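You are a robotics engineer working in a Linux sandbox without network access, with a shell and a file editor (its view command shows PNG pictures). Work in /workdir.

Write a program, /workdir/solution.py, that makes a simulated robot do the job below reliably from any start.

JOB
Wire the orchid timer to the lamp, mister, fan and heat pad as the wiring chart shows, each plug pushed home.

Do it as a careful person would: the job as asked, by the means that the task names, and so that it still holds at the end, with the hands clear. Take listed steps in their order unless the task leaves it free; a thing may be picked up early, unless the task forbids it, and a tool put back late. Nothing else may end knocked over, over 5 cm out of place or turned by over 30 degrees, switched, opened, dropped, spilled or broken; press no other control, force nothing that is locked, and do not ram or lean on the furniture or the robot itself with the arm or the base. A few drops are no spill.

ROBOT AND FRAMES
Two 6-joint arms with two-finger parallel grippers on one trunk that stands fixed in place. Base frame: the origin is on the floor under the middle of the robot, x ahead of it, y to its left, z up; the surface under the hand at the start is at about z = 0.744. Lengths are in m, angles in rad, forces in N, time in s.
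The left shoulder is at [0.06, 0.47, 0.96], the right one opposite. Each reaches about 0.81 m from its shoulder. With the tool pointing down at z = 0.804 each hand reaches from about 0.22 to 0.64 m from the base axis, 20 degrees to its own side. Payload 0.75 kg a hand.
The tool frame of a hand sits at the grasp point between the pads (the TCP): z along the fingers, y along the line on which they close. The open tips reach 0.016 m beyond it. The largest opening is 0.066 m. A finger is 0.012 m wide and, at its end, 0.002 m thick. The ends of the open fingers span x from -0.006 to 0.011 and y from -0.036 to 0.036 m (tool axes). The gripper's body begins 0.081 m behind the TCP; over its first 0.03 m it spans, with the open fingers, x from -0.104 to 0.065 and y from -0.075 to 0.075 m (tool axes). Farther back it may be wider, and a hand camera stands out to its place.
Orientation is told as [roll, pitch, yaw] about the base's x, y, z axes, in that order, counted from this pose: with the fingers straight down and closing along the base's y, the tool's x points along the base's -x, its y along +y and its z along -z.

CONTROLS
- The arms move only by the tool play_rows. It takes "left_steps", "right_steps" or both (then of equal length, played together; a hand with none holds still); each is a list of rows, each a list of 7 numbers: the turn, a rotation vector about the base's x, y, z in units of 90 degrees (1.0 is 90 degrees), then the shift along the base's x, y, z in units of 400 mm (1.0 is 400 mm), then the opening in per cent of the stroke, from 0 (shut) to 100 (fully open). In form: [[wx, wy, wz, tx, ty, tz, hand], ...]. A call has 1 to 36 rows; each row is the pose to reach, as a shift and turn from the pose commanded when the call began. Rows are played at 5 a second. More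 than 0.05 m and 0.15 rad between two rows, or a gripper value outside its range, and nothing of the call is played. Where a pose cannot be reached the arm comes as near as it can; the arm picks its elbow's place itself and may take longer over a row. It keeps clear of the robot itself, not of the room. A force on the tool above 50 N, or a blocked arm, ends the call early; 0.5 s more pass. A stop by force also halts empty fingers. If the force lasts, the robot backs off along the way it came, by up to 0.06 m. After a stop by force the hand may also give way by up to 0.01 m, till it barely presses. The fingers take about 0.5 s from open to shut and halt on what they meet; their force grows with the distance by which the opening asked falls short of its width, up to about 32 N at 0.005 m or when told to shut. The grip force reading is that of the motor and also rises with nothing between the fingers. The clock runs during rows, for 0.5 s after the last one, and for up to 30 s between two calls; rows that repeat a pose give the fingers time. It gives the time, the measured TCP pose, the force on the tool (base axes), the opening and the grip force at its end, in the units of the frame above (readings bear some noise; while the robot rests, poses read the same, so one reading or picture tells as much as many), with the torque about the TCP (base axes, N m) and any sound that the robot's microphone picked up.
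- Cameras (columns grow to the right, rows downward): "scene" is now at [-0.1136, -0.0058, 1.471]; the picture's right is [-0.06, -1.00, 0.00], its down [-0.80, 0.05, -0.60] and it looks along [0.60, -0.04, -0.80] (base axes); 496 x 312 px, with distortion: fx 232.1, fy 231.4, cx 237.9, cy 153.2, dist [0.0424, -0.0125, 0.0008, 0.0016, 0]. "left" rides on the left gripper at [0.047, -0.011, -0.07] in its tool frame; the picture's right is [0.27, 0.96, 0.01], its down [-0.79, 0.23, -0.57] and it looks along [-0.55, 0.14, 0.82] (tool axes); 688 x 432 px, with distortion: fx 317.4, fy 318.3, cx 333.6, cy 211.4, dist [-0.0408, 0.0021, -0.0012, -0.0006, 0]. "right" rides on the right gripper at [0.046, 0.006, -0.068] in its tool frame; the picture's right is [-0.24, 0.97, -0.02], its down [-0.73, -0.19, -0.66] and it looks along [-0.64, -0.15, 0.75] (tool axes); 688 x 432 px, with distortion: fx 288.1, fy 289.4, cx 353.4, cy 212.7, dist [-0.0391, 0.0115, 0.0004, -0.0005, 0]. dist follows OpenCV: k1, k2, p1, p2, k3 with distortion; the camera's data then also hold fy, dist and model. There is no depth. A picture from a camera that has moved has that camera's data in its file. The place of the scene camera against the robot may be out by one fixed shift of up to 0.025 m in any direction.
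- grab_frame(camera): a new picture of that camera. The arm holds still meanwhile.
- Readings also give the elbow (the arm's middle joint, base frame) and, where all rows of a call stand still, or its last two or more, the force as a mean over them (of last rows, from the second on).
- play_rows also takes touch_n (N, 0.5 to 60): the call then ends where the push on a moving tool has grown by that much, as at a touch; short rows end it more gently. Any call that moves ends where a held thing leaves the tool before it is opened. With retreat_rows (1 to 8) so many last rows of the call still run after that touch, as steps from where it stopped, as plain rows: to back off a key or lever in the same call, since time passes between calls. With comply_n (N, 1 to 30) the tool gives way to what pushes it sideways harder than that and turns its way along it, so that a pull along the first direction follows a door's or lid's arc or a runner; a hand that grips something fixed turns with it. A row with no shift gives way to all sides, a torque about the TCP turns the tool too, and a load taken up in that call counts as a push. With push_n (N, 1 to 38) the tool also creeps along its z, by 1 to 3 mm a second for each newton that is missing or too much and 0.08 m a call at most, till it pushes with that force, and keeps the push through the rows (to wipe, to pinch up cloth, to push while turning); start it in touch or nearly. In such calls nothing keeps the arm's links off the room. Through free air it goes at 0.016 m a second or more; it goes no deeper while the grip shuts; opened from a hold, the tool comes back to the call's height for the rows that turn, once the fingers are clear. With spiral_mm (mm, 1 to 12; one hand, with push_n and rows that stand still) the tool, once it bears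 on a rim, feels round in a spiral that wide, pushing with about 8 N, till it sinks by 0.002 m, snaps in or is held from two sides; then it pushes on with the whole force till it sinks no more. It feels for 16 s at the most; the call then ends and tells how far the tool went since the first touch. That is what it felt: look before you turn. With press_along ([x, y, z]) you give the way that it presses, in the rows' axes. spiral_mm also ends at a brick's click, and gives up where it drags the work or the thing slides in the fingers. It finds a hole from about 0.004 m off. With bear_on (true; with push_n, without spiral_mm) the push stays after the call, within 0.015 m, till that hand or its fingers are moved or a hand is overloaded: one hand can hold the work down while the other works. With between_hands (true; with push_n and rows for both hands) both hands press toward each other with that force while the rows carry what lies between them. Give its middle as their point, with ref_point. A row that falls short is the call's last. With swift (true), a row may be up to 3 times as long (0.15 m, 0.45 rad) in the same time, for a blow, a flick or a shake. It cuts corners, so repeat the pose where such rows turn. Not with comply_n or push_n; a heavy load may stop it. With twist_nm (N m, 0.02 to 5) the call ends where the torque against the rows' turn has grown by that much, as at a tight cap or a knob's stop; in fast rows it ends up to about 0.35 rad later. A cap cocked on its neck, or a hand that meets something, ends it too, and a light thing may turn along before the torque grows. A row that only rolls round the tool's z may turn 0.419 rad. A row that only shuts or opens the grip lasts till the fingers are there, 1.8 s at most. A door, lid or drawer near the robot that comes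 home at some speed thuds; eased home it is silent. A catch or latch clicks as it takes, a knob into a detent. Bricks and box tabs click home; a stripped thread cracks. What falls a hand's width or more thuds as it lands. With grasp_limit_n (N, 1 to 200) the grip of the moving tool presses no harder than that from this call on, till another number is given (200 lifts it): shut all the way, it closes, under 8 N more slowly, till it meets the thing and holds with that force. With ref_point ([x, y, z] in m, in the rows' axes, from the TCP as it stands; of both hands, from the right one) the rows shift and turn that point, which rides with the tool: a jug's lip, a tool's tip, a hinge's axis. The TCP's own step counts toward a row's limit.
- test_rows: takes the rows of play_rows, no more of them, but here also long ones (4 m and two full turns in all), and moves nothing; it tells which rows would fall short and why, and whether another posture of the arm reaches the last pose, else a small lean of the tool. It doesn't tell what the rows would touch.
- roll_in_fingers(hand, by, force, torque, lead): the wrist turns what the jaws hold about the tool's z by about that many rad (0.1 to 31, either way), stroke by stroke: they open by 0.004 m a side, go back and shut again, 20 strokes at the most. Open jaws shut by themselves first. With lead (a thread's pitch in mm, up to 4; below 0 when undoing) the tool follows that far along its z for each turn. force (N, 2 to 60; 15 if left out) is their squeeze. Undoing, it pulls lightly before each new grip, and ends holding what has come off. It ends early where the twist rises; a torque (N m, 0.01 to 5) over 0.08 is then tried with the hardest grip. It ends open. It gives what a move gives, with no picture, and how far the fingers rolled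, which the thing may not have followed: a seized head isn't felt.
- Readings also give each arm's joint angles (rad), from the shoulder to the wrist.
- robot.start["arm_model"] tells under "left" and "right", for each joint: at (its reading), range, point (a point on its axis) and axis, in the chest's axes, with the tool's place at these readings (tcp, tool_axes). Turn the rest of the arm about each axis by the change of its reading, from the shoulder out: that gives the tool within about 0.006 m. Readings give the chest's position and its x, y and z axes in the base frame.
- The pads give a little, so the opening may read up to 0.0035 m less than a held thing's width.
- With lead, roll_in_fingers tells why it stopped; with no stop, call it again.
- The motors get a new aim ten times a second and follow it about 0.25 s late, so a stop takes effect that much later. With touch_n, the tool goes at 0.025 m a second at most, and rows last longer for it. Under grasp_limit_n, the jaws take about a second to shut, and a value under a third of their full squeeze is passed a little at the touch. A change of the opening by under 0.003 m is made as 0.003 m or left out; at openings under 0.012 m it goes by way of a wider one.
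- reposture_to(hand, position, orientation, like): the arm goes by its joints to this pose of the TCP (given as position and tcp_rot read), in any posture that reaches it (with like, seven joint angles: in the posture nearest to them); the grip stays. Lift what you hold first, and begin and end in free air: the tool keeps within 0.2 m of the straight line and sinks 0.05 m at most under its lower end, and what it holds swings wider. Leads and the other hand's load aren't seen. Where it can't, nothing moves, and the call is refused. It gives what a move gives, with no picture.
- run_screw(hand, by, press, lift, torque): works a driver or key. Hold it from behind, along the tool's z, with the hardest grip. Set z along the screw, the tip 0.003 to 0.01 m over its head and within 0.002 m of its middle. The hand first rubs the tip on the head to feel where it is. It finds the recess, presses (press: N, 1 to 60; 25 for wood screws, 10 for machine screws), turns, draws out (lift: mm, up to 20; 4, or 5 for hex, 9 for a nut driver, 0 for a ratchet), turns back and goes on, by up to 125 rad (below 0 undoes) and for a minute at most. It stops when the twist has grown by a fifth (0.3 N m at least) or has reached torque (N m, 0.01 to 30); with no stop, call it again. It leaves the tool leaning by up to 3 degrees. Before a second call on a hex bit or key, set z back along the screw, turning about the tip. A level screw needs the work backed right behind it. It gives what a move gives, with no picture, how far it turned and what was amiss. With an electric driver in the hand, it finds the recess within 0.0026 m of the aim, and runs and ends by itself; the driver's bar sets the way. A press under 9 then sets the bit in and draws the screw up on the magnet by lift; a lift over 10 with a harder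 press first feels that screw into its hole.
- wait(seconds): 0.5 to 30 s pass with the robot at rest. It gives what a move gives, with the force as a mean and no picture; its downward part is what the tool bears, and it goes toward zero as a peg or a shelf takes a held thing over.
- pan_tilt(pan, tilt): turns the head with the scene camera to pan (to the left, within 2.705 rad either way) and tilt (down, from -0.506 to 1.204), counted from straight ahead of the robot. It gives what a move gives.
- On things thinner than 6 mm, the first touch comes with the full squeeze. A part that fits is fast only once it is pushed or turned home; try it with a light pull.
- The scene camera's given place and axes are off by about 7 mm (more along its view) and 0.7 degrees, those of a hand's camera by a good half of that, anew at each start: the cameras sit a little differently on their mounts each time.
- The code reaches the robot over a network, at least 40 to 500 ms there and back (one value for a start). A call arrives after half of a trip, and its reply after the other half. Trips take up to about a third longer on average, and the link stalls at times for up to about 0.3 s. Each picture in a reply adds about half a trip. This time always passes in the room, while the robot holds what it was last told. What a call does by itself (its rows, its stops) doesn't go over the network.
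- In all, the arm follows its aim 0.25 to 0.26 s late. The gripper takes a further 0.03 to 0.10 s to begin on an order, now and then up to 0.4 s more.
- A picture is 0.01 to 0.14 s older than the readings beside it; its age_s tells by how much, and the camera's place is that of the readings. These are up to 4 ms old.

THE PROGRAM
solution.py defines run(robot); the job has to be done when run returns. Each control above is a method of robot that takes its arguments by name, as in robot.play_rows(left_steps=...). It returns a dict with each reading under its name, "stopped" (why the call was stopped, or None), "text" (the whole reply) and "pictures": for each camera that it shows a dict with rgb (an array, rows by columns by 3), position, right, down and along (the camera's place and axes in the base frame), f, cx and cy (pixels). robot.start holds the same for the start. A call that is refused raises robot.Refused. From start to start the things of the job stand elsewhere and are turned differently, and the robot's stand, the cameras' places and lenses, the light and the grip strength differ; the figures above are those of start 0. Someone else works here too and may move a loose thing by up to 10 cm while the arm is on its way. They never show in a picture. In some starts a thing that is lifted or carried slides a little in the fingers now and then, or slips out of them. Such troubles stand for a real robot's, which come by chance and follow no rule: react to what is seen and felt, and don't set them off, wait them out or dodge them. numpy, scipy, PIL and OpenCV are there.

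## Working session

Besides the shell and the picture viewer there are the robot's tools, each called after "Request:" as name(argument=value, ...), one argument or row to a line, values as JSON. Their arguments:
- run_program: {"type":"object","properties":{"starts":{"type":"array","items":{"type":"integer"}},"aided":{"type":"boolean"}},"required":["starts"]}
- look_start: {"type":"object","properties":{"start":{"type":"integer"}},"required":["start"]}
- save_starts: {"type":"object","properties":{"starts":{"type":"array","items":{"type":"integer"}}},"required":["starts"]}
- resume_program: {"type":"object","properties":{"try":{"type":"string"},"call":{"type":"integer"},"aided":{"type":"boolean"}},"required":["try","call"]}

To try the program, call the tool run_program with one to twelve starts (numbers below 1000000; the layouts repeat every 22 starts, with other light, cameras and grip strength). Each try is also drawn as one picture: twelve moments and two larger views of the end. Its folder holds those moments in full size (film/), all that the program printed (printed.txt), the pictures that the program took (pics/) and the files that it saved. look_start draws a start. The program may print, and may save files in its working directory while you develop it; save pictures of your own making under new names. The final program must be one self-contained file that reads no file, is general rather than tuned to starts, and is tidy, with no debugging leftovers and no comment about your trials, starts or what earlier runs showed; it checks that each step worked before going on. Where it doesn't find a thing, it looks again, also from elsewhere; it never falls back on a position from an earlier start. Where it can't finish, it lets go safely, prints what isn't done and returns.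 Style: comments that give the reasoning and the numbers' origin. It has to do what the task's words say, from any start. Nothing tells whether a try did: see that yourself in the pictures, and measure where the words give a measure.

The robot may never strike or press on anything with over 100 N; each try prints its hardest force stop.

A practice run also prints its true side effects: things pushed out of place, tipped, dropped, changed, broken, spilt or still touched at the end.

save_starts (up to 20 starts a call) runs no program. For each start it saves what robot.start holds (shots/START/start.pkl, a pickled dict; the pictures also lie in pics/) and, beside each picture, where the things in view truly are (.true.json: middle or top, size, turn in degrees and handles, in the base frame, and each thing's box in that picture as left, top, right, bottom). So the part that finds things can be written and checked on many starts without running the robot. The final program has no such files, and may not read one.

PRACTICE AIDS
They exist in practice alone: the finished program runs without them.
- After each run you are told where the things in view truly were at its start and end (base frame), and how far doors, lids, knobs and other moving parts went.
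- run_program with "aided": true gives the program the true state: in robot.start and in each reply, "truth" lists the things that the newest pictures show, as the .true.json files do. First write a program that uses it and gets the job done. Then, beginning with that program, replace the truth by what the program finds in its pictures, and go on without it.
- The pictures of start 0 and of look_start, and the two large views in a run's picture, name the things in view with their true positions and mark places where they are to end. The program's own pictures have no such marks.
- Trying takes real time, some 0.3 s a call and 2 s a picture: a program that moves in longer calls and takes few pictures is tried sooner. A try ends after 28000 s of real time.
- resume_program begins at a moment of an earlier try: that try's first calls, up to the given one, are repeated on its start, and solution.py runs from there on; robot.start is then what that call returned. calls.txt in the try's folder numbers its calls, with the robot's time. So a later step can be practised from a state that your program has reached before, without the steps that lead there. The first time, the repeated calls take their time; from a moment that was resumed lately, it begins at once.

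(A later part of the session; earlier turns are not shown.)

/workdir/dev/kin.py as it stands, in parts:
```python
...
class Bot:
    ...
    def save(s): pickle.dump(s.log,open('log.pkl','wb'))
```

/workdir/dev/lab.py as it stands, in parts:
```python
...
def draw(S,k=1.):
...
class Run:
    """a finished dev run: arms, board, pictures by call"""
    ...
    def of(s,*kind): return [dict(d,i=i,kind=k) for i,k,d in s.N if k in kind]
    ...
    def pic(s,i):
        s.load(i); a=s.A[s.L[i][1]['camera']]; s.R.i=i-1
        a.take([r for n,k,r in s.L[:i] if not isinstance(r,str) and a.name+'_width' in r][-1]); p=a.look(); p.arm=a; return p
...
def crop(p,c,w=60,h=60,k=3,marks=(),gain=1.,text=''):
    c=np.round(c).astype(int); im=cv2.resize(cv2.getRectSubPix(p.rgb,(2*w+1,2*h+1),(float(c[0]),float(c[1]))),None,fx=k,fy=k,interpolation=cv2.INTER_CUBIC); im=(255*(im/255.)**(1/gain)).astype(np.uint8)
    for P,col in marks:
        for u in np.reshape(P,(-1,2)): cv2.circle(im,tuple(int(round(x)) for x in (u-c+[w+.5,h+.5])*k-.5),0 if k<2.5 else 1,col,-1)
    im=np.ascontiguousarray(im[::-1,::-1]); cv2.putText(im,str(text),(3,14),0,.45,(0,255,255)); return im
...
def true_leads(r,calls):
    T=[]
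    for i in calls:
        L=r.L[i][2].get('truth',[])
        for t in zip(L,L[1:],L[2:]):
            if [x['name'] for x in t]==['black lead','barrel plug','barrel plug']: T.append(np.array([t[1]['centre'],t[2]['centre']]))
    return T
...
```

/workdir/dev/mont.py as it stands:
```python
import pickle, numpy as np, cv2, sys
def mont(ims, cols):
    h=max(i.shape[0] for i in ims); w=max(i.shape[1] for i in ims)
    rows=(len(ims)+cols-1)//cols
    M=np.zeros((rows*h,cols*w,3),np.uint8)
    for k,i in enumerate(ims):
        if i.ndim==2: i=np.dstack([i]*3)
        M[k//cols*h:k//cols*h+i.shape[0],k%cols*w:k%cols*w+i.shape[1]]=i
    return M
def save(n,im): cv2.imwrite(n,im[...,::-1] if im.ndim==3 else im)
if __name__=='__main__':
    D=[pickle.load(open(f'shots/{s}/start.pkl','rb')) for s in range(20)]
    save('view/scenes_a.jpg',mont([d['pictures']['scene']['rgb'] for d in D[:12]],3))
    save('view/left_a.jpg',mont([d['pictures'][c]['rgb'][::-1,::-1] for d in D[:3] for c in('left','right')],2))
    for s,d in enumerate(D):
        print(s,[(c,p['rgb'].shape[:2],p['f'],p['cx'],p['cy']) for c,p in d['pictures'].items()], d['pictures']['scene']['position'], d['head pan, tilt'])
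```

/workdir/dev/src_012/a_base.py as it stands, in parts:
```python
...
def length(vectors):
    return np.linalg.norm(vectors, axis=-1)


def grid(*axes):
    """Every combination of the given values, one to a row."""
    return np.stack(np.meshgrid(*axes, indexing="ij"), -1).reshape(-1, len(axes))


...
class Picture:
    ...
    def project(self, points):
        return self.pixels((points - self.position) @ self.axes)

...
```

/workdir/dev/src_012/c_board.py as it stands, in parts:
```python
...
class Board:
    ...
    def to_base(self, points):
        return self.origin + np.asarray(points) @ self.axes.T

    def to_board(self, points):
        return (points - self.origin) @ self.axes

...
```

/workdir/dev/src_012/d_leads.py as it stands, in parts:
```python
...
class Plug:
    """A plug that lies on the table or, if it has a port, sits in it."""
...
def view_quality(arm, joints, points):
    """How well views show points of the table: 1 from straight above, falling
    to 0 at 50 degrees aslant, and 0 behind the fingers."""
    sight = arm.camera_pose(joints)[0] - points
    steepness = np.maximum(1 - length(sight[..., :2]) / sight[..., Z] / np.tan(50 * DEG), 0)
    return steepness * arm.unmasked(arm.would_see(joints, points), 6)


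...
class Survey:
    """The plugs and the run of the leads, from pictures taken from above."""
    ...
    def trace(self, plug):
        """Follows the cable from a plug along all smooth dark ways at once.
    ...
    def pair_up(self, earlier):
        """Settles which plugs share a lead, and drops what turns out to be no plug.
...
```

View /workdir/view/a.png

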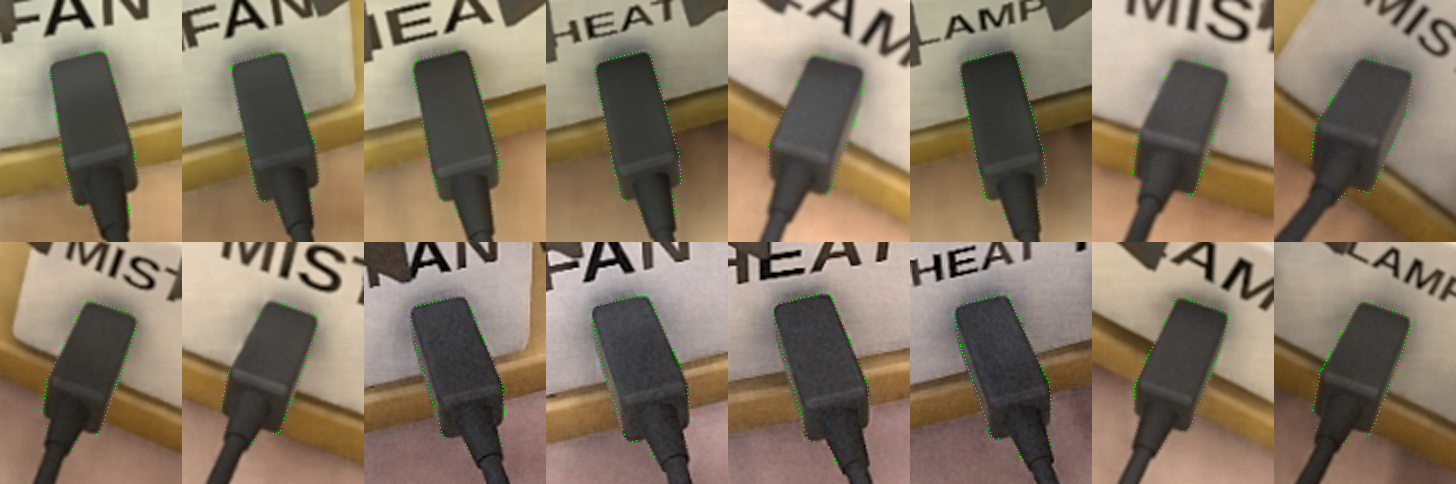

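```bash
cd /workdir && cat >> dev/lab.py <<'E'
def judge(r,calls,P):
    """P: list of (centre,heading,port,mate index,certainty,...)"""
    T=[]
    for t in true_leads(r,calls):
        if all(length(t-u).max()>.004 for u in T): T.append(t)
    if not T or not P: return '-'
    T=np.array(T).reshape(-1,3); C=np.array([p[0] for p in P]); off=np.zeros(3)
    for _ in range(3): idx=length(C[:,None]+off-T).argmin(1); off=np.median(T[idx]-C,0)
    err=length((C+off-T[idx])[:,:2]); t=[]
    for j,p in enumerate(P):
        if p[3] is None: t.append('stray')
        elif p[3]>j: t.append('%.0f'%p[4]+('WRONG' if idx[j]//2!=idx[p[3]]//2 or idx[j]==idx[p[3]] else '')+('OFF%.0f'%(1e3*err[[j,p[3]]].max()) if err[[j,p[3]]].max()>.007 else ''))
    return ','.join(t)
def surveys(run):
    r=Run(run); print(run,*['%d:'%d['i']+judge(r,[i for _,i in d['views']],d['plugs']) for d in r.of('survey')])
def resurvey(r,d,earlier=()):
    V=[(r.A[n],r.pic(i)) for n,i in d['views']]; S=Survey(r.b,V,[Plug(p[0],p[1],p[2]) for p in d['plugs'] if p[2] is not None]); S.found=list(S.plugs); S.pair_up(earlier); S.V=V
    S.text=judge(r,[i for _,i in d['views']],[(p.centre,p.heading,p.port,p.mate and S.plugs.index(p.mate),p.certainty) for p in S.plugs]); return S
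def ortho(S,k=.0015,x=(.02,-.36),y=(.45,-.45),z=-.03):
    b=S.board; xs,ys=np.arange(*x,-k),np.arange(*y,-k); G=b.to_base(grid(xs,ys,[z])).reshape(len(xs),len(ys),3)
    Q=np.array([view_quality(a,p.joints,G) for a,p in S.V]); I=np.array([cv2.remap(p.rgb,p.project(G).astype(np.float32),None,1) for a,p in S.V])
    im=np.take_along_axis(I,Q.argmax(0)[None,...,None],0)[0].copy(); im[Q.max(0)==0]=(0,0,255); return im
E
cat > dev/a7.py <<'E'
exec(open('dev/lab.py').read())
ims=[]
for arg in sys.argv[1:]:
    run,i=arg.split(':'); r=Run(run); d=[d for d in r.of('survey') if d['i']==int(i)][0]; S=resurvey(r,d); print(arg,S.text,len(S.V),[round(p.doubt,1) for p in S.found],[round(getattr(p,'cost',-1)) for p in S.plugs])
    ims+=[ortho(S),draw(S)]
save('view/a.png',mont(ims,2))
E
python3 - <<'E'
exec(open('dev/lab.py').read())
for run in('011s5','011s13','012s0'): surveys(run)
E
python3 dev/a7.py 011s5:156 011s13:292 012s0:411 012s10:380
```

```text
011s5 41:62,54,58,56 79:68,69,55,63 118:68,69,62,58 156:1WRONG,61,63,21WRONGOFF32 196:21,61,21,63 234:28,28,64,48 273:30,30,64,55 312:34,34,64,54 351:32,33,65,53 390:29,29,66,56 429:29,67,29,56 467:32,50,66,54 509:30,67,30,55 549:28,28,66,56
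011s13 43:26,35,19,35 87:18,26,18,34 131:9,51,9,31 171:11,11,11,11 210:3,3,28,28 251:5,23,23,5 292:1WRONG,1WRONG,28,28 331:4WRONG,31,4WRONG,31 373:6WRONG,68,6WRONG,64 413:9WRONG,9WRONG,12,12 454:12WRONG,68,12WRONG,63 494:14WRONG,14WRONG,15,15 535:14WRONG,14WRONG,63,68 575:15WRONG,15WRONG,14,14
012s0 43:64,56,61,52 87:64,70,64,60 130:16,70,63,59 174:16,67,65,59 217:17,25,65,60 261:45,45,57,57 304:35,16,40,49 346:42,42,63,36 369:4,17,52,4 411:31,17,38,25
011s5:156 0WRONG,55,56,19WRONGOFF32 5 [0, 0, 0, 0, np.float64(0.1), np.float64(1.2), np.float64(2.9), np.float64(3.8), np.float64(4.5), np.float64(5.6), np.float64(5.7), np.float64(6.3), np.float64(7.4)] [19, 15, 15, 19, 14, 31, 14, 31]
011s13:292 4WRONG,4WRONG,16,16 6 [0, 0, 0, 0, 0, 0, 0, 0, np.float64(2.9), np.float64(3.2), np.float64(3.2), np.float64(6.0), np.float64(10.1)] [6, 7, 8, 8, 6, 8, 7, 8]
012s0:411 24,11,32,23 6 [0.0, 0.0, 0.0, 0.0, 0.0, 0.0, 0.0, 0.0, np.float64(6.2), np.float64(7.4), np.float64(8.6), np.float64(8.8), np.float64(8.9)] [11, 11, 7, 7, 12, 12, 26, 26]
012s10:380 15,stray,stray,25,27 5 [0.0, 0.0, 0.0, 0.0, 0.0, 0.0, 0.0, 0.0, np.float64(2.1), np.float64(2.8), np.float64(4.1), np.float64(4.8), np.float64(5.7)] [12, 12, -1, -1, 9, 9, 10, 10]
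```

View /workdir/view/a.png

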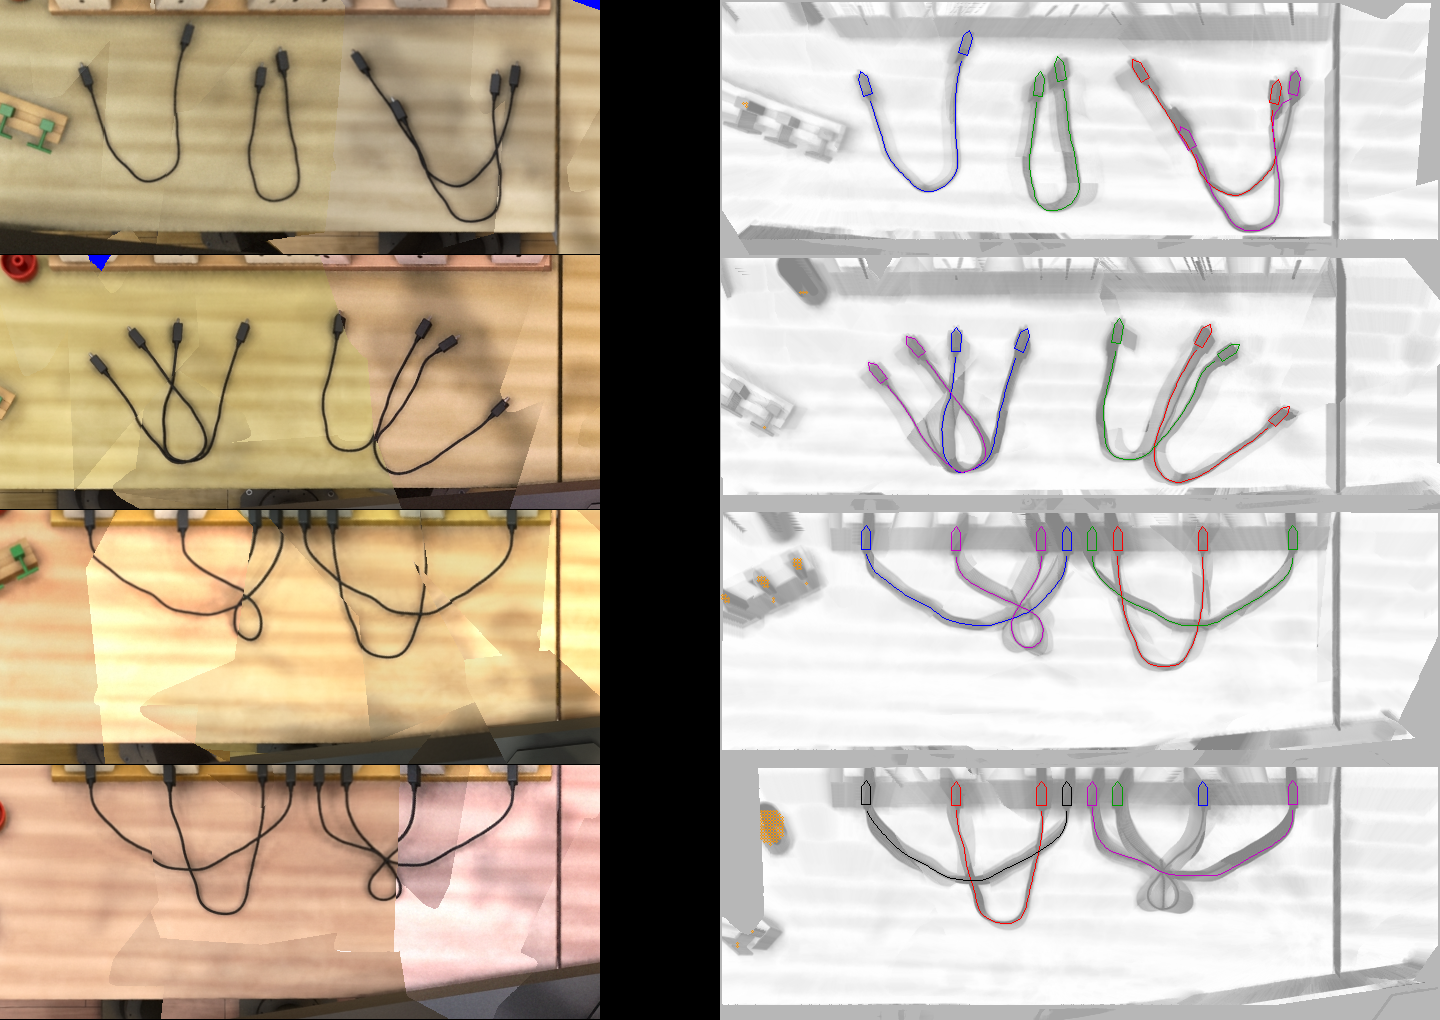

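```bash
cd /workdir && python3 - <<'E'
exec(open('dev/lab.py').read())
r=Run('011s5'); d=[d for d in r.of('survey') if d['i']==156][0]; S=resurvey(r,d); b=r.b
for p in S.found: print(b.to_board(p.centre)[:2].round(3),round(p.heading/DEG),round(p.doubt,1),{S.found.index(o):round(float(w[0])) for o,w in S.trace(p).items()})
print([b.to_board(t)[:,:2].round(3).tolist() for t in true_leads(r,[i for _,i in d['views']])][:3])
c=b.to_base([-.145,-.15,-.028]); ims=[]
for a,p in S.V:
    if view_quality(a,p.joints,c[None])[0]>0: ims.append(crop(p,p.project(c),70,70,3,text=str(view_quality(a,p.joints,c[None]))))
save('view/a.png',mont(ims,3))
E
```

```text
[-0.108 -0.294] -4 0 {9: 57, 3: 19}
[-0.073  0.028] 16 0 {2: 15}
[-0.096  0.061] -2 0 {1: 15}
[-0.075 -0.092] 38 0 {0: 22, 5: 5}
[-0.096  0.321] 24 0.1 {6: 11}
[-0.095 -0.322] -4 1.2 {9: 24, 3: 5}
[-0.034  0.171] -10 2.9 {4: 11}
[-0.245 -0.198] -140 3.8 {}
[-0.184 -0.296] -4 4.5 {3: 16}
[-0.176 -0.163] 34 5.6 {0: 59, 5: 24}
[-0.149 -0.148] -132 5.7 {}
[-0.211 -0.294] 170 6.3 {}
[-0.212 -0.183] -142 7.4 {}
[[[-0.095, 0.321], [-0.033, 0.17]], [[-0.097, 0.06], [-0.073, 0.027]], [[-0.076, -0.092], [-0.096, -0.323]]]
```

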